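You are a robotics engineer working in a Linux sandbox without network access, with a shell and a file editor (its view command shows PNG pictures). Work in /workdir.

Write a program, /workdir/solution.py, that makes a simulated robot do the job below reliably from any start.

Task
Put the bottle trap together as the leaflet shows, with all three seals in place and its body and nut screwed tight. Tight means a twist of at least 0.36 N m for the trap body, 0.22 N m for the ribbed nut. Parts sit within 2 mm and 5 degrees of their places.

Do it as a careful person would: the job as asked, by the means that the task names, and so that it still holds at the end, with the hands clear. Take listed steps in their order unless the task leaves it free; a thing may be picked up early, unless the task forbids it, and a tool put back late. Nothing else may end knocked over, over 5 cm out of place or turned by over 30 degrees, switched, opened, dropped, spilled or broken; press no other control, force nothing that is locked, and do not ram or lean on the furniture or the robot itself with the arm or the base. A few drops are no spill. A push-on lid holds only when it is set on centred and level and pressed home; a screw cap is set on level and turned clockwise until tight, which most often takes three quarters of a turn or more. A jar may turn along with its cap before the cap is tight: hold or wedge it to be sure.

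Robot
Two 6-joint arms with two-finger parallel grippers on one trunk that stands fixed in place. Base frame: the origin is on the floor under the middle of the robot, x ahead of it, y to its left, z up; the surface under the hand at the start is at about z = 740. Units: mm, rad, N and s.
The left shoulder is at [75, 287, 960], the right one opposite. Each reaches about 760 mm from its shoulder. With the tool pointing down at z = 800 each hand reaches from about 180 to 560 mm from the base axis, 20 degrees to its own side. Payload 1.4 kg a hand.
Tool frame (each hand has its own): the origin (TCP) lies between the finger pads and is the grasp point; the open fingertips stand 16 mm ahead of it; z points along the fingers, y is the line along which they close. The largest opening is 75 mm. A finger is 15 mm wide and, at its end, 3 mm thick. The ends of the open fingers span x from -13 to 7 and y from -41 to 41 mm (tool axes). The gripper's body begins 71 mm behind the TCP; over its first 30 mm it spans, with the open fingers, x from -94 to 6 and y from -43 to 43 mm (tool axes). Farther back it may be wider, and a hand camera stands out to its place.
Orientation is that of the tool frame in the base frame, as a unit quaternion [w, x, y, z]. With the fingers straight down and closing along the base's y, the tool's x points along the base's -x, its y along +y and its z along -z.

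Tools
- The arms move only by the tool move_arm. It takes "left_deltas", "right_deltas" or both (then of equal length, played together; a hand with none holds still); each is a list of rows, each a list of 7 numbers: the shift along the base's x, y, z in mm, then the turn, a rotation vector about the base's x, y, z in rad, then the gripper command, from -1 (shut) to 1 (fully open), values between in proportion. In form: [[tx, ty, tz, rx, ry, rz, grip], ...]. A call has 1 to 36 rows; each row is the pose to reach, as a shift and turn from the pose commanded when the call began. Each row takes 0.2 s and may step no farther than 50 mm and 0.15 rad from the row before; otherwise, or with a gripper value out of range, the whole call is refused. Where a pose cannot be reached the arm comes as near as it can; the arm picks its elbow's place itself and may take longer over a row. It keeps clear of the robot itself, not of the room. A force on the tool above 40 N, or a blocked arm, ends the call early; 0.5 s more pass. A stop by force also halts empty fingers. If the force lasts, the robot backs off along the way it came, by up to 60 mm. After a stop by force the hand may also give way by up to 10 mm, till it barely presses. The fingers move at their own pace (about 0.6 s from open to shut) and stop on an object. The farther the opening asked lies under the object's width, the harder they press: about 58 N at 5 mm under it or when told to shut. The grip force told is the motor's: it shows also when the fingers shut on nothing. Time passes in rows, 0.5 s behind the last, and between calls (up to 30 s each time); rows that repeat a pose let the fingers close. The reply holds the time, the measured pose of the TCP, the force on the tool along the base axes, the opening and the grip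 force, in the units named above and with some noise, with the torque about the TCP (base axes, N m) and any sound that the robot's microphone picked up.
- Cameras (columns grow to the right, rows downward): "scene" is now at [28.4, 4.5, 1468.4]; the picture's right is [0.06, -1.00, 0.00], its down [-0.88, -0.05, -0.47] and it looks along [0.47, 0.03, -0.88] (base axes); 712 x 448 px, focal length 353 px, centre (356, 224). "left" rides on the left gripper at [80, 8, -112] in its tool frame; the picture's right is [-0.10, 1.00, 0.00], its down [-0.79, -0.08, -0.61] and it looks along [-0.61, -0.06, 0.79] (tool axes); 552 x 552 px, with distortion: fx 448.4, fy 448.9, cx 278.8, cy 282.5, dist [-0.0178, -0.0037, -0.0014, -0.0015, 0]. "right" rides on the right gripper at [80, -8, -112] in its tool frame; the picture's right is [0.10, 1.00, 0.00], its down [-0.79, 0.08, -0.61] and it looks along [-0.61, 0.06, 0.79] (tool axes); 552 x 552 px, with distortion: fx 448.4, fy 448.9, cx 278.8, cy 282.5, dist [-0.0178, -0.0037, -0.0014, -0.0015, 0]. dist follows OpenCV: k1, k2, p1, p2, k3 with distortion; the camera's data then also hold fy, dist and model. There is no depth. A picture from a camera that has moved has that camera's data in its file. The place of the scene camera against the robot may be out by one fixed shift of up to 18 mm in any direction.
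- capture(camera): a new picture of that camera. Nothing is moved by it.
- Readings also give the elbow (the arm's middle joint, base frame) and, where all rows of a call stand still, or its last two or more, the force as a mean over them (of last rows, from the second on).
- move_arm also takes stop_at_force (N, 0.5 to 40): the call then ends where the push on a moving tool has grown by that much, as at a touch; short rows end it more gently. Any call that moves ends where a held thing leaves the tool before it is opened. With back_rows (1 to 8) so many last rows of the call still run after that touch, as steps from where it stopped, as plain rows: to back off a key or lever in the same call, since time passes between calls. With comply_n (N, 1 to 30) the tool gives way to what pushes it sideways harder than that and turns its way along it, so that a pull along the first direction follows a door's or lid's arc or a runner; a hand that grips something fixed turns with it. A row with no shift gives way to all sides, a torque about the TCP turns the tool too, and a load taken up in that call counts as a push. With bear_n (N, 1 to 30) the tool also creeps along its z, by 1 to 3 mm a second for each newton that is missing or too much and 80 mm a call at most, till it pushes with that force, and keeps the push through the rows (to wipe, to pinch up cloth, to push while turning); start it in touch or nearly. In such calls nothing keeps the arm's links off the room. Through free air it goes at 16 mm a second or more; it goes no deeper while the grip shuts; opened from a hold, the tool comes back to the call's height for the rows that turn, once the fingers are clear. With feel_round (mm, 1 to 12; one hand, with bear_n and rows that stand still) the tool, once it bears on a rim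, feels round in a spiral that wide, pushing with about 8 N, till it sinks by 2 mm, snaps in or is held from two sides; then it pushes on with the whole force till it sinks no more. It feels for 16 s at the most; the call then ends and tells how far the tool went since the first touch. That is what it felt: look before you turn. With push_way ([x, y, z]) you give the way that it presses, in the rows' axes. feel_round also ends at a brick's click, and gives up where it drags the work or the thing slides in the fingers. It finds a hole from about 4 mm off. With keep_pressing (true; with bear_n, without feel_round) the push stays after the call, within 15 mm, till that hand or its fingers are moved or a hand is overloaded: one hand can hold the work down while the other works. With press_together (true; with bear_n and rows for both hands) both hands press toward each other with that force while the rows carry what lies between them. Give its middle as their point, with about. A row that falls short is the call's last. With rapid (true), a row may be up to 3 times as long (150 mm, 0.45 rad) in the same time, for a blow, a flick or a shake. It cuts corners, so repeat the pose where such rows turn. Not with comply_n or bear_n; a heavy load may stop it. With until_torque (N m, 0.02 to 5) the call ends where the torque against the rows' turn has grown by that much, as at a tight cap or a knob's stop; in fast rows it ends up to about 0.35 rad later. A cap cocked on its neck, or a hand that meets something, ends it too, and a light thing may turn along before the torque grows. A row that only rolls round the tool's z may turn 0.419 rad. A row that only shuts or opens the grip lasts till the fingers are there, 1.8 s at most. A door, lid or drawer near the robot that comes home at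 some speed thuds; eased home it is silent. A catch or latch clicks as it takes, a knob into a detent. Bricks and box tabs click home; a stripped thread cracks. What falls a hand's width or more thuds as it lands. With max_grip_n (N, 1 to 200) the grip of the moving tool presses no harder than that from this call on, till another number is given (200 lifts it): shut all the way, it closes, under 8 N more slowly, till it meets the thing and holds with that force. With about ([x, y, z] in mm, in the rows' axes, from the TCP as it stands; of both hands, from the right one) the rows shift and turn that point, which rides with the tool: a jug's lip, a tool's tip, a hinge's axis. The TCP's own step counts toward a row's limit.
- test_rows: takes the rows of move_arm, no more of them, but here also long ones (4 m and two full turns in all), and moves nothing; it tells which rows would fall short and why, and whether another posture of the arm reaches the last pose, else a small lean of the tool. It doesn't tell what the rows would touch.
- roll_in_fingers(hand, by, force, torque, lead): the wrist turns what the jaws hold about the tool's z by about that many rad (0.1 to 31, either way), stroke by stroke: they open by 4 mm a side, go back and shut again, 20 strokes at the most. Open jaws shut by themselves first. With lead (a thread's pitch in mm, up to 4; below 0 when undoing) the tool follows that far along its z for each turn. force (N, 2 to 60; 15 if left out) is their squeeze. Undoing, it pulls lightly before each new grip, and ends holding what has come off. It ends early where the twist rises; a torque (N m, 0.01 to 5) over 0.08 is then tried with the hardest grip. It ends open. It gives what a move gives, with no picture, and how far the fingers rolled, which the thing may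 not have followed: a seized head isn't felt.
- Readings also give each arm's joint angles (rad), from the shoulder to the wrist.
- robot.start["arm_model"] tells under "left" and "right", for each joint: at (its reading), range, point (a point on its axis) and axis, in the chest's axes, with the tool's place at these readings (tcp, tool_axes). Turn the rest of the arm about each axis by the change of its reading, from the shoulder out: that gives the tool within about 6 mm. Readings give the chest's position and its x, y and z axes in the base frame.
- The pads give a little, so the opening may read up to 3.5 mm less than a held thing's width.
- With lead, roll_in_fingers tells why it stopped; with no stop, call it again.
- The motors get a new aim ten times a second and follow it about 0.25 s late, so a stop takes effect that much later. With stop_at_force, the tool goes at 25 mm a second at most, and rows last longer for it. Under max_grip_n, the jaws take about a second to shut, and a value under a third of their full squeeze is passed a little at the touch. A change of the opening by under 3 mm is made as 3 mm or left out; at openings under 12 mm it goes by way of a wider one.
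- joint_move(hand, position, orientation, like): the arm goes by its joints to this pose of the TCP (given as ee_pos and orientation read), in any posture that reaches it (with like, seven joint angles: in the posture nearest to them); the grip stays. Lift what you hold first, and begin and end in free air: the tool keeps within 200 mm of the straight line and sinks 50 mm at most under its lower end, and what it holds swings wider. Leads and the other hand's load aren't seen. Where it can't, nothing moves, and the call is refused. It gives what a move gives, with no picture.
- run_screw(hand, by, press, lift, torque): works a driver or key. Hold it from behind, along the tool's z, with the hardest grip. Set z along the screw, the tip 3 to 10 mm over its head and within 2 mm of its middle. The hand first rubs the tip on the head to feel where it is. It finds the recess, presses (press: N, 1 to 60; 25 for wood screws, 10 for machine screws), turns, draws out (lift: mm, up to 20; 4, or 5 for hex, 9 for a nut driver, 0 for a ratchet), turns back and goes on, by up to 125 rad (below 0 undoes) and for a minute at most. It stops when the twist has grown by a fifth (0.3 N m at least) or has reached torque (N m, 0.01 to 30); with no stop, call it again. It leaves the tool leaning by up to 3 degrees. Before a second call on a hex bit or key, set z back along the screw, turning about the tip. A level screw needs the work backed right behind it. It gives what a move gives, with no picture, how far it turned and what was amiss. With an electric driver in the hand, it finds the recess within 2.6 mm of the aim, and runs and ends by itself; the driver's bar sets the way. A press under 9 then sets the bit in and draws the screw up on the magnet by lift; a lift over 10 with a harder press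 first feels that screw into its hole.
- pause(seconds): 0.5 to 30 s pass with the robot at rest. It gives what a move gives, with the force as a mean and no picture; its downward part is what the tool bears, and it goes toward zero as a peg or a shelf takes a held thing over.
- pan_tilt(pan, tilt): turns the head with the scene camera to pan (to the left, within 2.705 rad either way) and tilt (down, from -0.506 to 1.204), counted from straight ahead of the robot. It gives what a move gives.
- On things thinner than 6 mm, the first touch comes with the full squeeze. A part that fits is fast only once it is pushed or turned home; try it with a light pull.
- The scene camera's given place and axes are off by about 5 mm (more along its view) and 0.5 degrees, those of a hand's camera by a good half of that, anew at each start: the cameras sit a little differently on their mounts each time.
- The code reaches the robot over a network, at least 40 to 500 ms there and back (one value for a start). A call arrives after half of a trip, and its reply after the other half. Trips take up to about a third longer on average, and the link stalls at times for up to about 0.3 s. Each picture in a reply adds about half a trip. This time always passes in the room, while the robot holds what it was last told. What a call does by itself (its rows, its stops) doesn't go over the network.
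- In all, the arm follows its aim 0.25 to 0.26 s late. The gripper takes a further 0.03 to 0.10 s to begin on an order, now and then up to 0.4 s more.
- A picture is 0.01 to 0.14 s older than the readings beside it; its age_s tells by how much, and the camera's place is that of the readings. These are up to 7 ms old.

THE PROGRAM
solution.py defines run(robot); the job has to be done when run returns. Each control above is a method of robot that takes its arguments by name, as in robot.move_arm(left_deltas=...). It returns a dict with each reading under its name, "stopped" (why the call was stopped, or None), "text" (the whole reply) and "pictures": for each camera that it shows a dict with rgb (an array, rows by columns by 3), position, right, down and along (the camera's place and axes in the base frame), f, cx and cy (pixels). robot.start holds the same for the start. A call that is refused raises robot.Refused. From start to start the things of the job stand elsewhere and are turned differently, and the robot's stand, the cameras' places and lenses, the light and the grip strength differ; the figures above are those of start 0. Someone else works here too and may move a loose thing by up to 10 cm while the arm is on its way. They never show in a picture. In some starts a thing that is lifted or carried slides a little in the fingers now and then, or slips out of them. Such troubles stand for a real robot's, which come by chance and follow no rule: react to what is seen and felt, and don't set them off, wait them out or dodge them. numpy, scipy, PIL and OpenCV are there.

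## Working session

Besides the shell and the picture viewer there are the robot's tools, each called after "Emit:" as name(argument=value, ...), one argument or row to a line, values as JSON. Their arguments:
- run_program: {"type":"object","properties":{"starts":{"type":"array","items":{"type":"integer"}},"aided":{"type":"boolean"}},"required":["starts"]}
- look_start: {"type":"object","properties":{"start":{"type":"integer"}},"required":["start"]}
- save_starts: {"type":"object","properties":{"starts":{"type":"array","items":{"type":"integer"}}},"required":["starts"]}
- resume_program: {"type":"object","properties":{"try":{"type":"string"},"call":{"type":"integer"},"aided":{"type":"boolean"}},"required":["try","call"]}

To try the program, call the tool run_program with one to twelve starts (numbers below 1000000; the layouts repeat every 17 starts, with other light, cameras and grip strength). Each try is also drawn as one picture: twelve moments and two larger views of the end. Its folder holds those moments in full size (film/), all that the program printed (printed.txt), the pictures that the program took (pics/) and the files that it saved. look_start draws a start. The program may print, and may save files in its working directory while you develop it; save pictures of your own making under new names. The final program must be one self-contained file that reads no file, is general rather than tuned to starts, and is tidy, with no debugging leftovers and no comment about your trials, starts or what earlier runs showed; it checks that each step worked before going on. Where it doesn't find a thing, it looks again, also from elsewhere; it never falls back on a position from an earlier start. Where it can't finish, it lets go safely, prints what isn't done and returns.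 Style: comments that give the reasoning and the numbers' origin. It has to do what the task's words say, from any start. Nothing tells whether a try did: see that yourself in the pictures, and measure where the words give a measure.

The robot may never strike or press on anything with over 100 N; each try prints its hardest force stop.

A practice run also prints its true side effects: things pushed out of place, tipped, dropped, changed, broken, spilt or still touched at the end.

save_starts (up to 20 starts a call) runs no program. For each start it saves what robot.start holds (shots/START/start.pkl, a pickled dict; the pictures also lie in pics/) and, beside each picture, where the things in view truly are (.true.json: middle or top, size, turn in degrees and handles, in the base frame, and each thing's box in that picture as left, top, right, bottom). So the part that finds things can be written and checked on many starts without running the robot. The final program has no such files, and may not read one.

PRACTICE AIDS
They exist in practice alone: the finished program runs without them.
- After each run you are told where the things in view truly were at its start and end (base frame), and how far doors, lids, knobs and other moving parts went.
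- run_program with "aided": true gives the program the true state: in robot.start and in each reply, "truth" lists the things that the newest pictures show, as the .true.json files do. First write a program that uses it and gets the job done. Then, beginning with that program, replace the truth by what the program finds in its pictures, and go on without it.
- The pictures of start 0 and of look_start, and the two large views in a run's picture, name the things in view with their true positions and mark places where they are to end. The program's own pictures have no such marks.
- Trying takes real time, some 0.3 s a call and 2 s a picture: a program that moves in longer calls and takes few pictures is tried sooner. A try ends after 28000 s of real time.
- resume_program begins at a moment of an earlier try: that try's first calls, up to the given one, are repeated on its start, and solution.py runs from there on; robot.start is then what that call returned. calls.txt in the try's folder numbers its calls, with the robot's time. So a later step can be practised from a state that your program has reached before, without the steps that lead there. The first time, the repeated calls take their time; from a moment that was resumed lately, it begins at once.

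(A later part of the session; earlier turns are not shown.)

```bash
cd /workdir && cat src/f_rig.py
```

```text
# ---------------------------------------------------------------------------------------------------------------
# Moving and looking.

def paced(q, poses, shift, angle):
    """Rows along a fine path of joint angles, with steps up to shift (mm) and angle (rad), easing in and out."""
    steps = np.array([gap(a, b) for a, b in zip(poses[:-1], poses[1:])])
    way = np.r_[0, np.cumsum(np.maximum(np.linalg.norm(steps[:, :3], axis=1) / shift,
                                        np.linalg.norm(steps[:, 3:], axis=1) / angle) + 1e-6)]
    count, speeds = 1, np.zeros(1)
    while speeds.sum() < way[-1]:
        k = np.arange(count)  # no step under 2 mm: the arm does not answer to very small ones
        speeds, count = np.clip(np.minimum((k + 1) / 2.5, (count - k - 0.5) / 3), min(1, 2.2 / shift), 1), count + 1
    marks = np.cumsum(speeds) / speeds.sum() * way[-1]
    return np.stack([np.interp(marks, way, column) for column in q.T], axis=1)


def admissible(hand, rows):
    """Rows of joint aims kept within the joints' ranges, with steps split that are over the 50 mm or 0.15 rad allowed."""
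    rows = np.vstack([hand.aim, np.clip(rows, *(hand.kin.range + [0.01, -0.01]).T)])
    poses = hand.kin.forward(rows)[0]
    counts = [int(max(np.linalg.norm(d[:3]) / 47, np.linalg.norm(d[3:]) / 0.143)) + 1 for d in map(gap, poses, poses[1:])]
    return np.vstack([np.linspace(a, b, count + 1)[1:] for a, b, count in zip(rows, rows[1:], counts)])


class Rig:
    """The robot with what it knows of itself and of the room."""
    # Boxes round the plate that carries the arms, their two turrets, and the head's mast, as the cameras show them.
    STAND = [((-300, -440, 795), (170, 440, 865)), ((25, 237, 860), (125, 337, 1000)),
             ((25, -337, 860), (125, -237, 1000)), ((-20, -50, 0), (90, 50, 1500))]
    WALL = 505.0, 380.0  # how far to the right of the board's middle, and of the robot's, it is free

    def __init__(self, robot):
        self.robot, self.world = robot, Filter()
        self.hands = [Hand(self.world, name, robot.start) for name in ("left", "right")]
        self.eyes = {hand.name: hand.eye for hand in self.hands}
        self.eyes["scene"] = Frame(self.world, GROUND, np.eye(4), np.zeros((6, 6)))
        self.board, self.leaflet = Thing(self.world, "board", BOARD), Thing(self.world, "leaflet", LEAFLET)
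        self.parts = {name: Thing(self.world, name, shape) for name, shape in PARTS.items()}

    def other(self, hand):
        return self.hands[hand is self.hands[0]]

    def family(self, part):
        """The part and all that is built together with it."""
        return [other for other in self.parts.values() if other.root() is part.root()]

    def skin(self, parts, frame):
        return np.vstack([np.zeros((0, 3))] + [moved(inv(frame.pose()) @ part.pose(), part.shape.skin) for part in parts])

    def cargo(self, hand):
        """Points on what the hand carries, in tool axes."""
        return self.skin([part for part in self.parts.values() if part.root().parent is hand], hand)

    # -- Room

    def distance(self, points, but=()):
        """From points to the furniture, the robot's stand and the things that lie about."""
        near = [points[..., 2] - TABLE, *(box_distance(points, *box) for box in self.STAND)]
        if self.board.known:
            near.append(np.maximum(self.WALL[0] - moved(inv(self.board.pose()), points)[..., 0],
                                   self.WALL[1] + points[..., 1]))
        # A part that is missing may be standing anywhere.
        near += [points[..., 2] - BOARD_TOP - np.ptp(self.skin(self.family(part), part)[:, 2])
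                 for part in self.parts.values() if not part.known and part not in but]
        near = np.min(near, axis=0)
        for thing in [self.board, self.leaflet, *self.parts.values()]:
            if thing.known and thing not in but and thing.root().parent is GROUND:
                local = moved(inv(thing.pose()), points)
                # Only points that can come nearer than 40 mm matter.
                close = (local[..., 2] < 55 if thing is self.board else local[..., 1] > -90 if thing is self.leaflet
                         else np.sum(local ** 2, axis=-1) < (thing.shape.reach + 90) ** 2)
                near[close] = np.minimum(near[close], thing.shape.distance(local[close]))
        return near

    def clearance(self, hand, q, opening=None, cargo=np.zeros((0, 3)), but=()):
        centres, radii = hand.balls(q, hand.opening if opening is None else opening, cargo)
        return (self.distance(centres, but) - radii).min(axis=-1)

    def gaps_to_other(self, hand, centres, radii, stance=None):
        """From balls of one arm to the other arm, as it stands or at these joint angles."""
        other = self.other(hand)
        theirs, large = other.balls(other.q if stance is None else stance, other.opening, self.cargo(other))
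        squares = np.sum(centres ** 2, axis=-1)[..., None] + np.sum(theirs ** 2, axis=-1) - 2 * centres @ theirs.T
        return (np.sqrt(np.maximum(squares, 0)) - large).min(axis=-1) - radii

    def apart(self, hand, q, stance=None):
        return self.gaps_to_other(hand, *hand.balls(q, hand.opening, self.cargo(hand)), stance).min(axis=-1)

    # -- Moving

    def take_reply(self, reply):
        for hand in self.hands:
            hand.read(reply)
        self.reply = reply

    def drive(self, aims, **options):
        """Send rows of joint aims ({hand: rows}) as tool poses. Returns why it stopped early, if it did."""
        aims = {hand: admissible(hand, rows) for hand, rows in aims.items()}
        count = max(len(rows) for rows in aims.values())
        aims = {hand: np.vstack([rows] + [rows[-1]] * (count - len(rows))) for hand, rows in aims.items()}
        for part in np.array_split(np.arange(count), -(-count // 36)):
            deltas = {}
            for hand, rows in aims.items():
                start, spin, deltas[hand.name + "_deltas"] = hand.kin.forward(hand.aim)[0], np.zeros(3), []
                for T in hand.kin.forward(rows[part])[0]:
                    short = Rotation.from_matrix(T[:3, :3] @ start[:3, :3].T).as_rotvec()
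                    spin = min(short, short - 2 * np.pi * unit(short), key=lambda v: np.linalg.norm(v - spin))
                    deltas[hand.name + "_deltas"].append(np.r_[T[:3, 3] - start[:3, 3], spin, hand.grip].tolist())
            self.take_reply(self.robot.move_arm(**deltas, **options))
            stopped = self.reply["stopped"]
            for hand in self.hands:  # after a stop, both arms are commanded to where they are
                hand.aim = hand.q if stopped else aims[hand][part[-1]] if hand in aims else hand.aim
            if any(hand.load and not hand.holds() for hand in self.hands) or "left the tool" in (stopped or ""):
                raise Stuck("a part slipped out of the fingers")
            if stopped:
                return stopped

    def follow(self, paths, shift=42.0, angle=0.135, free=True):
        """Move along fine paths of joint angles ({hand: path}). Each joint's aim leads it by what friction holds
        it back. Where a move through free air ends off its goal, as under a load, that is booked to the last aim, from
        which the next move is reckoned: little of a small miss, which is mostly chance, and most of a large one."""
        aims = {}
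        for hand, path in paths.items():
            rows, aims[hand] = paced(path, hand.kin.forward(path)[0], shift, angle), []
            for step, row in zip(np.diff(np.vstack([hand.q, rows]), axis=0), rows):
                hand.way = np.clip(hand.way + step / (0.15 * DEG), -1, 1)
                aims[hand].append(row + hand.way * hand.FRICTION)
        stopped = self.drive(aims)
        if stopped:
            raise Stuck(stopped)
        for hand, path in paths.items():
            miss = np.linalg.norm((hand.poses(path[-1]) - hand.pose())[:3, 3])
            if free and miss < 25:  # more than that is an obstacle
                hand.aim = hand.aim + np.clip(miss / 6, 0.3, 0.8) * (0.6 if shift > 20 else 1) * (hand.q - path[-1])

    def line(self, hand, *goals):
        """Joint angles along straight lines through these true tool poses."""
        ends = [hand.pose(), *goals]
        path = hand.solve(np.array([between(a, b, share) for a, b in zip(ends[:-1], ends[1:])
                                    for share in np.linspace(0, 1, 12)]))
        if hand.kin.leeway(path, 0.3).min() < -0.06:
            raise Stuck("a straight move leaves the reach of the arm")
        return path

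    def glide(self, hand, *goals, speed=60.0, free=True):
        self.follow({hand: self.line(hand, *goals)}, speed * 0.2, min(0.13, speed * 0.002), free)

    def route(self, hand, goal):
        """A smooth path to these joint angles that keeps clear of everything, or None. It is a Bezier curve in
        joint space; its inner points are the ends raised, and then scattered more and more."""
        cargo, random = self.cargo(hand), np.random.default_rng(0)
        t = np.linspace(0, 1, 41)[:, None]
        weights = np.hstack([(1 - t) ** 3, 3 * t * (1 - t) ** 2, 3 * t * t * (1 - t), t ** 3])
        ends = np.array([hand.q, goal])
        ups = np.array([np.linalg.lstsq(hand.kin.jacobian(q) * np.r_[1, 1, 1, 50, 50, 50][:, None], np.r_[Z, 0, 0, 0],
                                        rcond=None)[0] for q in ends])
        for scatter in (0, 0.15, 0.3, 0.5, 0.7):
            heights = np.array([(a, b) for a in (0, 60, 130, 220) for b in (0, 60, 130, 220)])
            inner = ends + np.diff(ends, axis=0) * [[1], [-1]] * (heights[..., None] == 0) / 3 + heights[..., None] * ups
            inner = np.repeat(inner, 3 if scatter else 1, axis=0)
            inner = inner + scatter * random.standard_normal(inner.shape)
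            paths = weights @ np.concatenate([np.tile(hand.q, (len(inner), 1, 1)), inner,
                                              np.tile(goal, (len(inner), 1, 1))], axis=1)
            paths = paths[hand.kin.leeway(paths).min(axis=1) >= min(0.02, hand.kin.leeway(ends).min() - 0.005)]
            for path in paths[np.argsort(np.linalg.norm(np.diff(paths, axis=1), axis=2).sum(axis=1))]:
                # 25 mm to spare on the way, for the arm cuts corners; near its ends no less than it has there.
                centres, radii = hand.balls(path, max(hand.opening, 37.5 * (hand.grip + 1)), cargo)
                have = np.minimum(self.distance(centres) - radii, self.gaps_to_other(hand, centres, radii) - 15)
                need = np.min([np.minimum(have[k], 12) - 1 + 0.12 * np.linalg.norm(centres - centres[k], axis=-1)
                               for k in (0, -1)], axis=0)
                if (have >= np.minimum(need, 25)).all():
                    return path

    def travel(self, hand, goals, then=(), first=True):
        """Go to the first of these joint angles to which there is a way, and tell whether there was one. If this arm
        comes first, the other gives way where it would hinder that or the poses to follow."""
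        for goal in goals:
            needs = np.array([goal, *(hand.solve(T) for T in then)])
            path = self.route(hand, goal) if not first or self.apart(hand, needs).min() > 40 else None
            if path is None and first and self.park(self.other(hand)):
                path = self.route(hand, goal)
            if path is not None:
                self.follow({hand: path})
                return True
        return self.park(hand) and self.travel(hand, goals, then, first)  # from its own side more ways are open

    def park(self, *hands):
        """Move arms out to their own sides, where they hide nothing from the head. Tells whether any moved."""
        goals = {hand: hand.solve(pose([250, 30 + hand.side * 330, 990], DOWN)) for hand in hands}
        paths = {hand: self.route(hand, goal) for hand, goal in goals.items() if np.abs(goal - hand.q).max() > 0.1}
        paths = {hand: path for hand, path in paths.items() if path is not None}
        if paths:
            self.follow(paths)
        return bool(paths)

    def relax(self, hand):
        """Aim the joints where they are, so that the arm does not spring when it is let go."""
        hand.way = np.zeros(6)
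        self.drive({hand: np.array([hand.q] * 2)})

    def fingers(self, hand, opening, **options):
        hand.grip = float(np.clip(opening / 37.5 - 1, -1, 1))
        return self.drive({hand: hand.aim[None]}, **options)

    # -- Looking

    def picture(self, camera):
        """A new picture, with the arms masked out."""
        data = self.robot.capture(camera=camera)["pictures"][camera]
        if camera == "scene":  # the task gives its place as off by up to 18 + 5 mm and half a degree
            self.eyes[camera].reset(GROUND, camera_pose(data), spread_of(10, 0.5))
        picture = Picture(data)
        picture.camera, picture.eye = camera, self.eyes[camera]
        self.mask(picture)
        return picture

    def mask(self, picture):
        view = inv(picture.eye.pose())
        for hand in self.hands:
            gripper, links = hand.hulls()
            for points in gripper + ([] if hand.name == picture.camera else links):
                picture.cover(moved(view, points), 4)

    def blockers(self, view, but):
        return [(part.shape, view @ part.pose()) for part in self.parts.values() if part.known and part is not but]

    def jolt(self, part, shift, degrees):
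        """The part may have moved by about this much, with all that is built together with it."""
        root = part.root()
        if root.standing:
            root.doubt(spread_of((shift, shift, 0), (0, 0, 2 * degrees)))
        else:
            lever = adjoint(inv(root.pose()) @ part.pose())
            root.doubt(lever @ spread_of(shift, degrees) @ lever.T)

    def fit(self, picture, thing):
        """The thing's best fit near its expected place, and the error that even a perfect one has."""
        prior, spread = self.world.expect(thing, picture.eye)
        # The outlines are good to 0.2 mm; on a part that is half a degree, and half a percent of its distance.
        floor = spread_of(0.2, 0.1 if thing is self.board else 0.5)
        if thing is not self.board:
            floor[:3, :3] += np.outer(*[0.005 * inv(prior)[:3, 3]] * 2)
        return match(picture, thing.shape, prior, spread + floor, self.blockers(inv(picture.eye.pose()), thing)), floor

    def measure(self, picture, thing, least=0.35, seek=False):
        """Fit a thing to the picture and take that in. Returns its quality, or None if it is not in view. With seek,
        a poor fit, or one over five standard deviations off, is tried again as if the thing had been pushed."""
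        if not thing.known:
            return None
        fit, floor = self.fit(picture, thing)
        if fit.count < 20 or fit.share < 0.15:
            return None
        if seek and (fit.quality < 0.5 or fit.surprise > 25):
            before = self.world.cov.copy()
            self.jolt(thing, 5, 8)
            wide = self.fit(picture, thing)[0]
            if wide.share > 0.3 and wide.quality > np.clip(fit.quality + 0.12, 0.42, 0.55):
                self.log("wide", thing.name, fit.quality, wide.quality, gap(fit.pose, wide.pose) / SS)
                fit = wide
            else:
                self.world.cov = before
        if fit.quality > 0.4:  # a thing in full view never fits worse than that
            thing.misses = 0
        elif fit.quality < 0.3 and fit.share > 0.6:
            thing.misses += 1
        if fit.quality < least or fit.surprise > 25:
            return 0.0
        self.world.observe(thing, picture.eye, fit.pose, fit.info, fit.pull, floor)
        return fit.quality

    def outlet_evidence(self, picture, roll):
        """How far a picture bears out the body's outlet, turned by this roll. Each of its edge points counts for it if
        it fits better than by chance, which is 0.3, and against it if not; hidden ones say nothing."""
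        body, view = self.parts["body"], inv(picture.eye.pose())
        T = view @ body.pose() @ roll
        fit = Fit(picture, body.shape, T, T, spread_of(1.5, (2, 2, 6)), self.blockers(view, body))
        return np.sum(fit.borne_out[fit.points[:, 0] > body.shape.radius + 1] - 0.3)

    def find_outlet(self, pictures, rolls, least):
        """Turn the body on the map by the best of these rolls, if the evidence for it is enough."""
        body, scores = self.parts["body"], [sum(self.outlet_evidence(one, roll) for one in pictures) for roll in rolls]
        self.log("outlet", np.argmax(scores), len(rolls), np.sort(scores)[-3:])
        if max(scores) > least:
            body.local = body.local @ rolls[np.argmax(scores)]
            body.doubt(spread_of(0, (0, 0, 8)))

    def look(self, camera, *things):
        """Take a picture and measure the board, these things, and the others that are in view."""
        picture = self.picture(camera)
        self.measure(picture, self.board)
        # A fit hardly follows the body's turn, so that is sought within 60 degrees whenever the outlet is missed.
        if self.parts["body"].known and self.outlet_evidence(picture, np.eye(4)) < 0:
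            self.find_outlet([picture], ROLLS[np.arange(-4, 5)], 10)
        seen = {thing: self.measure(picture, thing, seek=True) for thing in things}
        return {part: seen[part] if part in seen else self.measure(picture, part, 0.5) for part in self.parts.values()}

    def calibrate_mounts(self):
        """The fingers in the first pictures tell where each camera sits on its hand."""
        for hand in self.hands:
            prior, spread = self.world.expect(hand, hand.eye)
            fit = match(Picture(self.robot.start["pictures"][hand.name]), Fingers(hand.opening), prior, spread)
            if fit.quality > 0.5:
                self.world.observe(hand, hand.eye, fit.pose, fit.info, fit.pull, spread_of(0.3, 0.2))
```

```bash
cd /workdir && cat src/g_find.py
```

```text
# ---------------------------------------------------------------------------------------------------------------
# Finding things whose places are not known.

def level_spread(T, across, height, tilt, yaw):
    """A spread given in level axes at T's origin, as one in T's own axes."""
    R = np.kron(np.eye(2), T[:3, :3].T)
    return R @ spread_of((across, across, height), (tilt, tilt, yaw)) @ R.T


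def sweep(picture, view, shape, start, offsets):
    """Slide a shape's edges from pose start over these level offsets. Returns the best score and its pose."""
    outline = Outline(picture, shape, view @ start, rough=True)
    few = slice(None, None, len(outline.pixels) // 70 + 1)
    if len(outline.pixels) < 12:
        return 0.0, start
    pixels = outline.pixels[few] + np.moveaxis(outline.flow[few, :, :3] @ (offsets @ start[:3, :3]).T, 2, 0)
    scores = balanced(picture.support(pixels, outline.inward[few], outline.paints[few]), outline.lengthwise[few])
    return float(scores.max()), pose(offsets[scores.argmax()]) @ start


def alike(A, B):
    return np.linalg.norm((A - B)[:3, 3]) < 15 and A[:3, 2] @ B[:3, 2] > 0.9


def grid(half_x, half_y, step):
    xs, ys = (np.arange(-(half // step), half // step + 1) * step for half in (half_x, half_y))
    return np.array([(x, y, 0.0) for x in xs for y in ys])


TILE = grid(45, 45, 5)
OUTER = ("cup", "body", "nut", "pipe")


def attitudes(part, fallen):
    """The ways in which a part may be laid out, and with fallen also those in which a fall may leave it."""
    quarter, half = turn(X * np.pi / 2), turn(X * np.pi)
    standing = [np.eye(3)] + [R @ turn(X * 18 * DEG) for R in yaws(6)]  # also with one side on the board's edge
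    lying = [R @ quarter for R in yaws(24)]
    propped = [R @ turn(Z * roll * DEG) for R in lying for roll in (-10, 190)]  # on the outlet, to either side
    usual, rare = {"body": (propped, yaws(18)),
                   "tube": (standing[:1] + lying, []), "pipe": (standing[:1] + lying, [half]),
                   "cup": (standing, lying + [half]), "nut": (standing, [half])}.get(part.name, (standing, []))
    return usual + rare * fallen


class Guess:
    """A pose at which a part may be, with how well and how much of it fitted in each picture; near ones count more."""

    def __init__(self, part, T):
        self.part, self.pose, self.spread, self.fits = part, T, level_spread(T, 4, 6, 5, 5), [(0.0, 0.0, 0.01)]

    def score(self):
        likeness, share, weight = np.array(self.fits).T
        return float(np.average(likeness, weights=weight) * min(1, share.max() / 0.75))

    def sure(self):
        """Beyond what the leaflet's drawings and edges can feign, which takes more for a single picture."""
        return self.score() > (0.7 if len(self.fits) > 2 else 0.8)


class Finder(Rig):
    RAY = unit(np.array([0, -0.27, 1]))  # in a hand's picture, the direction that its fingers leave freest
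    SIGHTS = np.array([pose(rotation=around @ turn(Y * (180 - slant) * DEG) @ roll)
                       for around in yaws(18) for slant in (12, 25, 38, 50, 62, 74) for roll in yaws(12)])

    def viewpoints(self, hand, target, distances, wish, stances=()):
        """A few sets of joint angles from which the hand's camera sees the target, from near and from about one of
        the directions wished. They keep clear of the other arm in these stances."""
        found, missing = [], [part for part in self.parts.values() if not part.known]
        for distance in distances:
            cameras = pose(target) @ self.SIGHTS @ pose(-distance * Z, swing(self.RAY, Z))
            q = hand.solve(cameras @ inv(hand.eye.local))
            leeway = hand.kin.leeway(q)
            q, eyes, leeway = q[leeway > 0.03], cameras[leeway > 0.03, :3, 3], leeway[leeway > 0.03]
            room = self.clearance(hand, q, cargo=self.cargo(hand))
            sight = target + np.linspace(55 / distance, 0.6, 8)[:, None, None] * (eyes - target)
            clear = self.distance(sight, missing)
            for stance in stances:
                room = np.minimum(room, self.apart(hand, q, stance) - 10)
                clear = np.minimum(clear, self.gaps_to_other(hand, sight, 0, stance))
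            score = ((unit(eyes - target) @ unit(np.atleast_2d(wish)).T).max(axis=1) - distance / 300
                     + np.minimum(leeway, 0.2) + np.minimum(room, 40) / 200 + np.minimum(clear.min(axis=0), 25) / 50
                     - 0.04 * np.linalg.norm(q - hand.q, axis=1))
            found += zip(score[room > 20], q[room > 20])
        return [q for _, q in sorted(found, key=lambda option: -option[0])[:20:5]]

    def overview(self, pan=0.0):
        """A picture from the head, with the arms out of the way."""
        self.park(*self.hands)
        self.take_reply(self.robot.pan_tilt(pan=pan, tilt=1.1))
        return self.picture("scene")

    def adopt(self, picture, thing, starts, spread):
        """Take the best fit from these poses, with a loose prior, as the thing's place."""
        fits = []
        for T in starts:
            thing.reset(GROUND, T, spread)
            fits.append((self.fit(picture, thing)[0], T))
        fit, T = max(fits, key=lambda found: found[0].quality)
        self.log("adopt", thing.name, [round(f.quality, 2) for f, _ in fits])
        if fit.quality > 0.4:
            thing.reset(GROUND, T, spread)
            self.world.observe(thing, picture.eye, fit.pose, fit.info, fit.pull, spread_of(1, 0.3))
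            thing.found = True

    def find_board(self, picture):
        """The board is the large brown patch. The rails tell which way round it lies."""
        camera = picture.eye.pose()
        tint = np.log((picture.rgb[..., 0] + 8) / (picture.rgb[..., 2] + 8))
        brown = cv2.morphologyEx(np.uint8(tint - np.median(tint) > 0.3), cv2.MORPH_OPEN, np.ones((3, 3)))
        v, u = np.nonzero(brown)
        rays = np.c_[(np.c_[u, v] - picture.centre) / picture.f, np.ones(len(u))] @ camera[:3, :3].T
        points = camera[:3, 3] + rays * (BOARD_TOP - camera[2, 3]) / rays[:, 2:]
        labels = cv2.connectedComponents(brown)[1][v, u]
        near = np.hypot(points[:, 0] - 400, points[:, 1]) < 350  # where both arms can work
        if near.sum() > 1000:
            patch = np.float32(points[labels == np.bincount(labels[near]).argmax(), :2])
            middle, (width, height), degrees = cv2.minAreaRect(patch)
            starts = [pose((*middle, BOARD_TOP), turn(Z * (degrees + 90 * (width < height) + flip) * DEG))
                      for flip in (0, 180)]
            self.adopt(picture, self.board, starts, spread_of((14, 14, 0.1), (0.03, 0.03, 1.5)))

    def find_leaflet(self, picture):
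        """It stands behind the board, about facing it."""
        view = inv(picture.eye.pose())
        tries = [sweep(picture, view, LEAFLET, self.board.pose() @ pose((x, y, TABLE - BOARD_TOP), turn(Z * yaw * DEG)),
                       grid(30, 30, 5)) for x in range(-120, 121, 60) for y in (190, 250, 310) for yaw in range(-18, 19, 2)]
        best = max(tries, key=lambda found: found[0])[1]
        self.adopt(picture, self.leaflet, [best], spread_of((8, 8, 0.5), (0.5, 0.1, 1.5)))

    def learn_arm(self, hand):
        """While an arm's errors are unknown, its camera is some 25 mm off and a bare edge can be matched wrongly.
        So it first looks at all its half of the board, till two pictures fit as only true matches do."""
        target, good = self.board.pose()[:3, 3] + 170 * hand.side * Y, 0
        for lean in (-0.3 * X, 0.6 * hand.side * Y, -0.6 * hand.side * Y, 0.3 * X):
            if good < 2 and self.travel(hand, self.viewpoints(hand, target, (400, 450), Z + lean)):
                good += bool(self.measure(self.picture(hand.name), self.board, 0.55))
                self.log("learn", hand.name, good)

    def begin(self):
        """Find the board and the leaflet from the head, and the arms' errors from the board."""
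        self.calibrate_mounts()
        for pan in (0.0, 0.3, -0.3):
            picture = self.overview(pan)
            if not self.board.known:
                self.find_board(picture)
            if self.board.known and not self.leaflet.known:
                self.find_leaflet(picture)
            if self.leaflet.known:
                break
        else:
            raise Stuck("the board and its leaflet were not found")
        for hand in self.hands:
            self.learn_arm(hand)

    def snapshot(self, target, distance, wish):
        """A picture of a place from an empty hand, with its view in the board's axes; None if none can get there."""
        for hand in sorted(self.hands, key=lambda hand: -hand.side * target[1]):
            if not hand.load and self.travel(hand, self.viewpoints(hand, target, (distance, distance + 50), wish)):
                picture = self.picture(hand.name)
                self.measure(picture, self.board, 0.3)
                picture.view = inv(picture.eye.pose()) @ self.board.pose()
                return picture

    def sightings(self, picture, part, turns, tiles):
        """The few poses at which the part's edges best fit a picture, sought tile by tile."""
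        view, skin = picture.view @ inv(self.board.pose()), self.skin(self.family(part), part)
        corners = picture.project(moved(view, tiles[:, None] + grid(30, 30, 30) + 15 * Z))
        found = [sweep(picture.coarse(), view, part.figure, pose(tile - (skin @ R[2]).min() * Z, R), TILE)
                 for tile in tiles[picture.shows(corners).any(axis=1)] for R in turns]
        chosen, most = [], 3 + len(turns) // 20  # the more ways it can lie, the more chance fits there are
        for score, T in sorted(found, key=lambda hit: -hit[0]):
            if len(chosen) < most and score > 0.12 and not any(alike(T, other) for other in chosen) and self.vacant(part, T):
                chosen.append(T)
        # The two ends of a lying part look much the same from afar.
        return chosen + [T @ pose(rotation=turn(X * np.pi)) for T in chosen[:1] if abs(T[2, 2]) < 0.5]

    def vacant(self, part, T):
        """Whether the part could be at this pose, for all that is known to be there; depth is good to some 10 mm."""
        skin = moved(T, part.shape.skin)
        return (min(skin[:, 2].min() - TABLE, LEAFLET.distance(moved(inv(self.leaflet.pose()), skin)).min()) > -12
                and self.distance(T[None, :3, 3], self.parts.values())[0] > -3
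                and not any(other.known and np.linalg.norm((other.pose() - T)[:3, 3]) < 30
                            for other in self.parts.values()))

    def test(self, guess, picture, fresh):
        """Fit a guess to one more picture."""
        view = picture.view @ inv(self.board.pose())
        shape, T, blockers = guess.part.figure, view @ guess.pose, self.blockers(view, guess.part)
        spread = guess.spread + spread_of(1.0, 1.0)
        fit = match(picture, shape, T, spread, blockers) if fresh else Fit(picture, shape, T, T, spread, blockers, (8, 4))
        if fit.share > 0.3:
            guess.fits.append((fit.likeness, fit.share, fit.share * (300 / np.linalg.norm(T[:3, 3])) ** 2))
            if fit.quality > 0.35:
                guess.pose, guess.spread = inv(view) @ fit.pose, np.linalg.inv(np.linalg.inv(guess.spread) + fit.info)

    def put_on_map(self, part, T):
        """The part was seen at pose T. One that stands level does so on the table or the board, a seal also on rails."""
        root, spread = part.root(), level_spread(T, 3, 4, 4, 4)
        foot = T[2, 3] + (self.skin(self.family(part), part) @ T[2, :3]).min()
        floors = [TABLE, BOARD_TOP] + [BOARD_TOP + 9] * (part.shape.paint != "plain")
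        floor = min(floors, key=lambda height: abs(height - foot))
        if T[2, 2] > np.cos(6 * DEG) and abs(floor - foot) < 4:
            T = pose(T[:3, 3] + (floor - foot) * Z, swing(T[:3, 2], Z) @ T[:3, :3])
            spread = level_spread(T, 3, 2, 1.5, 3)
        offset = inv(root.pose()) @ part.pose()
        root.reset(self.board, inv(self.board.pose()) @ T @ inv(offset), adjoint(offset) @ spread @ adjoint(offset).T)
        root.hang(GROUND, 0)
        root.found = True
        for member in self.family(part):
            member.misses = 0

    def survey(self, parts, cells, wish, fallen):
        """Look at these places until the parts are found. A true fit scores 0.45 to 0.9 and a chance one mostly under
        0.4, so the best fit of all is inspected from near by and then taken, which rules out its rivals there."""
        pictures, guesses, inspected = [], [], []
        tiles = grid(540, 360, 90)
        tiles[box_distance(tiles[:, :2], -BOARD.HALF, BOARD.HALF) > 0, 2] = TABLE - BOARD_TOP
        tiles, cells = moved(self.board.pose(), tiles), cells[self.distance(cells, self.parts.values()) > 5]
        tiles = tiles[np.abs(tiles[:, None] - cells)[..., :2].max(axis=2).min(axis=1) < 45]
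        while not all(part.known for part in parts):
            guesses = [guess for guess in guesses if not guess.part.known and self.vacant(guess.part, guess.pose)]
            best = max(guesses, key=Guess.score, default=None)
            if best and best.score() > (0.47 if len(cells) else 0.35):
                target, distance = best.pose[:3, 3], 260
                if best.sure() or any(np.linalg.norm(target - place) < 30 for place in inspected):
                    self.log("found", best.part.name, best.score(), (inv(self.board.pose()) @ best.pose)[:3, 3], best.pose[:3, 2] * 10, [(round(g.score(), 2), g.part.name) for g in guesses[:4] if g is not best])
                    self.put_on_map(best.part, best.pose)
                    continue
                # From the side, where its length shows, and from another way than before.
                side = unit(np.cross(Z, best.pose[:3, 2] + 0.2 * Y))
                way = Z + 0.7 * side * np.sign(side @ ([370, 0, 0] - target))
                inspected.append(target)
            elif len(cells):
                crowd = np.sum(np.linalg.norm(cells[:, None] - cells, axis=2) < 110, axis=1)
                target, distance, way = cells[crowd.argmax()], 370, wish
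            else:
                return
            cells = cells[np.linalg.norm(cells - target, axis=1) > 45]
            picture = self.snapshot(target, distance, way)
            self.log("snapshot", moved(inv(self.board.pose()), target), distance, len(cells), picture and picture.camera)
            if picture:
                around = moved(picture.view @ inv(self.board.pose()), cells[:, None] + grid(25, 25, 25))
                cells = cells[picture.shows(picture.project(around)).mean(axis=1) < 0.85]
                guesses = self.revise(guesses, [picture] + pictures, parts, fallen, tiles)
                pictures = [picture] + pictures[:5]

    def revise(self, guesses, pictures, parts, fallen, tiles):
        """The best guesses, once the first of these pictures has been taken into account."""
        new = [Guess(part, T) for part in parts if not part.known
               for T in self.sightings(pictures[0], part, attitudes(part, fallen), tiles)]
        for guess in guesses + new:
            self.test(guess, pictures[0], True)
        for guess in new:
            for picture in pictures[1:]:
                if guess.score() > 0.3:
                    self.test(guess, picture, False)
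        pictures[0].maps, pictures[0].small = {}, None
        kept = []
        for guess in sorted(guesses + new, key=Guess.score, reverse=True):
            if guess.score() > 0.3 and self.vacant(guess.part, guess.pose) and not any(
                    guess.part is old.part and alike(guess.pose, old.pose) for old in kept):
                kept.append(guess)
        return kept[:12]

    def find(self, parts, near=None):
        """Find parts round the place where they were lost, else on all the board and beside it, from two sides."""
        for part in parts:  # with the outer parts that are built together with it
            members = [part] + [other for other in self.family(part) if other is not part and other.name in OUTER]
            part.figure = joined([member.shape for member in members], [member.pose() for member in members])
        whole = moved(self.board.pose(), grid(360, 200, 40) + 15 * Z)
        if near is not None:
            self.survey(parts, np.r_[near[:2], BOARD_TOP + 15] + grid(120, 120, 40), Z - 0.3 * X, True)
        self.survey(parts, whole, Z - 0.3 * X, near is not None)
        self.survey(parts, whole, Z + 0.3 * X, True)
        if not all(part.known for part in parts):
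            raise Stuck("not found: " + ", ".join(part.name for part in parts if not part.known))
```

```bash
cd /workdir && cat src/h_hands.py
```

```text
# ---------------------------------------------------------------------------------------------------------------
# Picking up and setting down.

STANDOFF = pose(-50 * Z)  # from here the tool comes in along its fingers


class Grasp:
    """How the fingers take a part: they close across its axis, or on a ring's wall at that radius, with their
    lowest corner at height tip. It lists the tool's poses in the part's axes, by tilt and by roll."""

    def __init__(self, tip, width, force, wall=0.0, play=14.0):
        self.tip, self.width, self.force, self.opening = tip, width, force, min(75.0, width + play)
        self.wall, self.span = wall, (self.width, self.opening)
        kinds = [(side, k * 15 * DEG) for side in sorted({wall, -wall}) for k in range(-11, 13)]
        self.tilts = np.array(kinds)[:, 1:]
        # The pads' ends are 14 mm squares, 9 mm ahead of the TCP.
        self.poses = np.array([ROLLS @ pose((0, side, tip + 7 * (abs(np.sin(tilt)) + abs(np.cos(tilt)))),
                                            turn(Y * tilt) @ DOWN) @ pose(-9 * Z) for side, tilt in kinds])
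        self.plumb, self.level = self.poses[11, 0], self.poses[17]  # tilted by 0 and by 90 degrees


# The first grasp is the one to fit the part with; the long parts have others for laying them elsewhere.
GRASPS = {
    "cup": [Grasp(5.0, 60.0, 20)],
    "seal": [Grasp(-3.0, 3.4, 20, wall=28.35)],
    "body": [Grasp(28.0, 44.4, 50, play=20)],
    "tube": [Grasp(41.0, 37.4, 30, play=20), Grasp(-15.0, 31.7, 30, play=20), Grasp(-38.0, 31.7, 30, play=20)],
    "cone": [Grasp(0.0, 5.5, 20, wall=19.25)],
    "nut": [Grasp(-4.0, 52.6, 30)],
    "pipe": [Grasp(28.0, 48.0, 30, play=18), Grasp(-10.0, 31.8, 30, play=20), Grasp(-32.0, 31.8, 30, play=20)],
    "washer": [Grasp(-2.5, 6.6, 20, wall=17.1, play=12)],
}
Plan = collections.namedtuple("Plan", "worth ease hand grasp tool")


def coaxial(T, target):
    """Pose T brought to the target's place and axis, with the least turn."""
    return pose(target[:3, 3], swing(T[:3, 2], target[:3, 2]) @ T[:3, :3])


class Handler(Finder):
    def ease(self, hand, poses, opening, but=()):
        """How well the arm can stand at these poses: 1 with all the room and leeway wished, under 0 not at all.
        The farther a spot of the arm is from the fingertips, the less surely its place is known."""
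        q = hand.solve(poses)
        ease = np.minimum(hand.kin.leeway(q) / 0.25, 1)
        able = ease > 0
        if able.any():
            centres, radii = hand.balls(q[able], opening)
            far = np.linalg.norm(centres - (poses[able] @ [0, 0, 14, 1])[:, None, :3], axis=-1) - opening / 2
            wished = 3 + 0.15 * np.clip(far, 0, 200)
            ease[able] = np.minimum(ease[able], ((self.distance(centres, but) - radii) / wished).min(axis=-1) - 0.25)
        return ease

    def access(self, hand, poses, span, rise, but, wanted=True):
        """The ease of the wanted poses with the fingers at either end of their span, of coming to them along the
        fingers and of rising straight up from them."""
        ease, (shut, wide) = np.where(wanted, np.ones(poses.shape[:-2]), -1.0), span
        for stage, opening in ((raised(poses, 3), wide), (poses @ STANDOFF, wide), (raised(poses, rise), wide),
                               (raised(poses, 3), shut)):
            able = ease > 0
            if able.any():
                ease[able] = np.minimum(ease[able], self.ease(hand, stage[able], opening, but))
        return ease

    def unhindered(self, part, grasp):
        """Which of a grasp's poses touch the part, and what is built on it, with nothing but the pads."""
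        free = np.ones(grasp.poses.shape[:2], bool)
        for opening in grasp.span:
            balls = gripper_balls(opening)
            balls = balls[balls[:, 2] < 0]
            for member in self.family(part):
                poses = inv(member.pose()) @ part.pose() @ grasp.poses[free]
                centres = balls[:, :3] @ poses[:, :3, :3].swapaxes(1, 2) + poses[:, None, :3, 3]
                free[free] = (member.shape.distance(centres) - balls[:, 3]).min(axis=1) > -0.6
        return free

    def any_roll(self, part, T):
        """Whether the part's turn about its axis does not matter at pose T: a lying body needs its outlet sideways."""
        return T[2, 2] > 0.5 or self.parts["body"] not in self.family(part)

    def plans(self, part, sources, targets, rise=25, grasps=1):
        """The best Plan to take the part from each source pose to each target, with so many of its grasps."""
        family, found = self.family(part), []
        for hand, grasp in itertools.product(self.hands, GRASPS[part.name][:grasps]):
            free = self.unhindered(part, grasp)
            takes = [self.access(hand, T @ grasp.poses, grasp.span, 25, family, free) for T in sources]
            useful = np.max(takes, axis=(0, 2))[:, None] > 0
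            leaves = [self.access(hand, T @ grasp.poses, grasp.span, rise, family, useful) for T in targets]
            leaves = [leave.max(axis=1, keepdims=True) if self.any_roll(part, T) else leave
                      for leave, T in zip(leaves, targets)]
            found.append([])
            for source, take in zip(sources, takes):
                # Between equals: straight on the part's axis, which holds it best, and far from the joints' ends.
                liking = 0.1 * np.clip(hand.kin.leeway(hand.solve(source @ grasp.poses)), 0, 1) - 0.25 * np.abs(grasp.tilts)
                for leave in leaves:
                    ease = np.minimum(take, leave)
                    worth = np.where(ease > 0, ease + 0.05 * (take + leave) + liking * np.minimum(2 * ease, 1), -1)
                    k = np.unravel_index(worth.argmax(), worth.shape)
                    found[-1].append(Plan(worth[k], ease[k], hand, grasp, grasp.poses[k]))
        return [max(rivals, key=lambda plan: plan.worth) for rivals in zip(*found)]

    def room(self, part, points, over=-np.inf):
        """From points to the other parts that lie about, seen from above, or only to what of them is over this height."""
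        skin = self.skin([other for other in self.parts.values()
                          if other.root() is not part.root() and other.root().parent is GROUND], GROUND)
        return np.linalg.norm(points[:, None, :2] - skin[skin[:, 2] > over, :2], axis=2).min(axis=1, initial=200)

    def spots(self, part, radius, count):
        """Some places on the bare board for a thing of this radius, the roomiest first."""
        local = grid(*(BOARD.HALF - radius - 15), 10)
        points = moved(self.board.pose(), local[BOARD.fittings_distance(local) > radius + 12])
        room = self.room(part, points) - radius
        # Both arms work best about 300 mm ahead of their shoulders.
        liking = np.minimum(room, 70) - 0.1 * np.hypot(points[:, 0] - 370, np.abs(points[:, 1]) - 200)
        chosen = []
        for k in np.argsort(-liking):
            if room[k] > 12 and len(chosen) < count and all(np.linalg.norm(points[k] - points[j]) > 45 for j in chosen):
                chosen.append(k)
        return points[chosen]

    def resting(self, part, spot, attitude=np.eye(3)):
        return pose(spot - (self.skin(self.family(part), part) @ attitude[2]).min() * Z, attitude)

    def stops(self, part, standing, lying=0):
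        """Poses in which the part could be left on the board, at so many places standing and so many lying."""
        stops = [self.resting(part, spot) for spot in self.spots(part, 32, standing)]
        if part.shape.half > 20:  # long enough to lie still on its side
            now = part.pose()[:3, :3]
            flat = swing(now[:, 2], now[:, 2] * [1, 1, 0] + 0.01 * X) @ now
            radius = np.linalg.norm(self.skin(self.family(part), part), axis=1).max()
            stops += [self.resting(part, spot, R @ flat) for spot in self.spots(part, radius, lying) for R in yaws(8)]
        if not stops:
            raise Stuck("no room on the board for the " + part.name)
        return np.array(stops)

    def settle(self, hand, T, tolerance, back=Z):
        """Go to pose T. Every move ends about 0.5 mm off by chance, so hop back and in till one ends near enough."""
        self.glide(hand, T)
        for _ in range(4):
            miss = ((hand.pose() - T) @ [0, 0, 10, 1])[:3]
            if np.linalg.norm(miss - 0.5 * (miss @ back) * back) < tolerance:
                return
            self.glide(hand, pose(6 * back) @ T, T, speed=40)

    def holder(self, part):
        return next((hand for hand in self.hands if hand.load and hand.load.root() is part.root()), None)

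    def lose(self, part):
        """The part is not where it should be; unless a hand has it, it will have to be found."""
        if not self.holder(part):
            root = part.root()
            root.hang(GROUND, 0)
            root.found, root.standing, root.lost_at = False, False, part.pose()[:3, 3]
        return Stuck("the %s is not where it was" % part.name)

    def close_in(self, hand, part, grasp, tool, then=()):
        """Bring the open fingers round the part, to this pose of the tool in its axes."""
        hand.grip = grasp.opening / 37.5 - 1
        planned, T = part.pose(), part.pose() @ tool
        if not self.travel(hand, [hand.solve(T @ STANDOFF)], [T, *then], first=not self.holder(part)):
            raise Stuck("no way to the " + part.name)
        for standoff, tolerance in ((22, 2.5), (0, 0.8 if grasp.width < 10 else 1.5)):
            self.jolt(part, 1.5, 2)
            seen = self.look(hand.name, part)
            self.log("close in", part.name, seen[part])
            if not any(seen[member] for member in self.family(part)):
                raise self.lose(part)
            # Pictures hardly tell a part's turn about its own axis, so the tool does not follow that.
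            self.settle(hand, coaxial(planned, part.pose()) @ tool @ pose(-standoff * Z), tolerance, -T[:3, 2])

    def clasp(self, hand, part, grasp, force):
        """Shut the fingers and check by their opening that they have the part; the pads give by up to 3.5 mm."""
        self.fingers(hand, 0, max_grip_n=force)
        self.log("clasp", part.name, hand.opening, self.reply[hand.name + "_finger_force"])
        width = hand.opening
        if not max(grasp.width - 3.5, 0.6) < width < grasp.width + 3.5:
            self.fingers(hand, grasp.opening)
            self.glide(hand, hand.pose() @ STANDOFF)
            self.jolt(part, 4, 5)
            raise Stuck("the fingers missed the " + part.name) if width > 0.6 else self.lose(part)
        hand.load, hand.width = part, width

    def unclasp(self, hand, opening):
        self.relax(hand)
        hand.load = None
        self.fingers(hand, opening)

    def pass_to(self, part, parent):
        """From now on the part moves with this hand or stays on the ground; the change shifts it a little."""
        part.root().hang(parent, 0)
        part.root().standing = False
        self.jolt(part, 1.5, 2.5)

    def pick(self, part, plan):
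        hand = plan.hand
        self.close_in(hand, part, plan.grasp, plan.tool)
        self.clasp(hand, part, plan.grasp, plan.grasp.force)
        self.pass_to(part, hand)
        out = max(self.STAND[0][1][0] + 15 - self.skin(self.family(part), GROUND)[:, 0].min(), 0)  # from under the plate
        self.glide(hand, raised(hand.pose(), 10), pose((out, 0, 25)) @ hand.pose())
        seen = self.look(hand.name, part)
        self.log("held", part.name, seen[part], gap(inv(plan.tool), inv(hand.pose()) @ part.pose()) / SS)
        return hand

    def aimed(self, hand, target):
        """The tool's pose that puts what it holds on the target's place and axis."""
        return coaxial(hand.load.pose(), target) @ inv(hand.load.pose()) @ hand.pose()

    def roll_ease(self, hand, target, rise):
        """The tool's poses that put what it holds at the target, all round its axis, and their ease."""
        poses = target @ ROLLS[:None if self.any_roll(hand.load, target) else 1] @ inv(hand.load.pose()) @ hand.pose()
        return poses, self.access(hand, poses, (hand.width, hand.width + 18), rise, self.family(hand.load))

    def carry(self, hand, target, rise):
        """Bring what the hand holds to this height over the target pose. Returns the tool's pose at the target."""
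        poses, ease = self.roll_ease(hand, target, rise)
        order = np.argsort(-ease - 0.1 * hand.kin.leeway(hand.solve(poses)))[:np.minimum(np.sum(ease > 0), 3)]
        self.log("carry", hand.load.name, ease.max())
        for T in poses[order]:
            if self.travel(hand, [hand.solve(raised(T, rise))], [T, T @ STANDOFF]):
                return T
        raise Stuck("no way to take the %s to its place" % hand.load.name)

    def release(self, hand):
        part = hand.load
        self.unclasp(hand, hand.width + 16)
        self.pass_to(part, GROUND)
        self.glide(hand, hand.pose() @ STANDOFF)

    def set_down(self, hand, target):
        """Put what the hand holds on the board. Aimed 1.5 mm too low, the soft arm leans on it with about 1 N."""
        part = hand.load
        self.carry(hand, target, 25)
        self.jolt(part, 1.5, 2.5)
        self.look(hand.name, part)
        self.glide(hand, raised(self.aimed(hand, target), 4))
        self.glide(hand, raised(self.aimed(hand, target), -1.5), speed=30, free=False)
        self.release(hand)
        seen = self.look(hand.name, part)
        self.log("set down", part.name, seen[part], gap(target, part.pose()) / SS)
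        if not any(seen[member] for member in self.family(part)):
            raise self.lose(part)

    def relay(self, part, target, rise):
        """The best place to put the part on its way: the Plan to get it there, the pose, and the ease of both legs."""
        stops = self.stops(part, 6, 4)
        legs = zip(self.plans(part, [part.pose()], stops, grasps=None), self.plans(part, stops, [target], rise), stops)
        first, second, stop = max(legs, key=lambda leg: min(leg[0].worth, leg[1].worth) + 0.2 * leg[1].worth)
        return first, stop, min(first.ease, second.ease)

    def fetch(self, part, target, rise):
        """Pick the part up so that it can be put at the target; if no hand can do that, by way of another place."""
        plan, = self.plans(part, [part.pose()], [target], rise)
        if plan.ease < 0.3:
            first, stop, ease = self.relay(part, target, rise)
            self.log("relay", part.name, plan.ease, ease, first.hand.name, stop[:3, 3], stop[:3, 2])
            if ease > (plan.ease + 0.1 if plan.ease > 0 else 0):
                self.set_down(self.pick(part, first), stop)
                plan, = self.plans(part, [part.pose()], [target], rise)
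        self.log("plan", part.name, plan.ease, plan.hand.name, "tilt", angle_between(plan.tool[:3, 2], -Z) / DEG)
        if plan.ease <= 0:
            raise Stuck("no hand can take the %s to its place" % part.name)
        return self.pick(part, plan)
```

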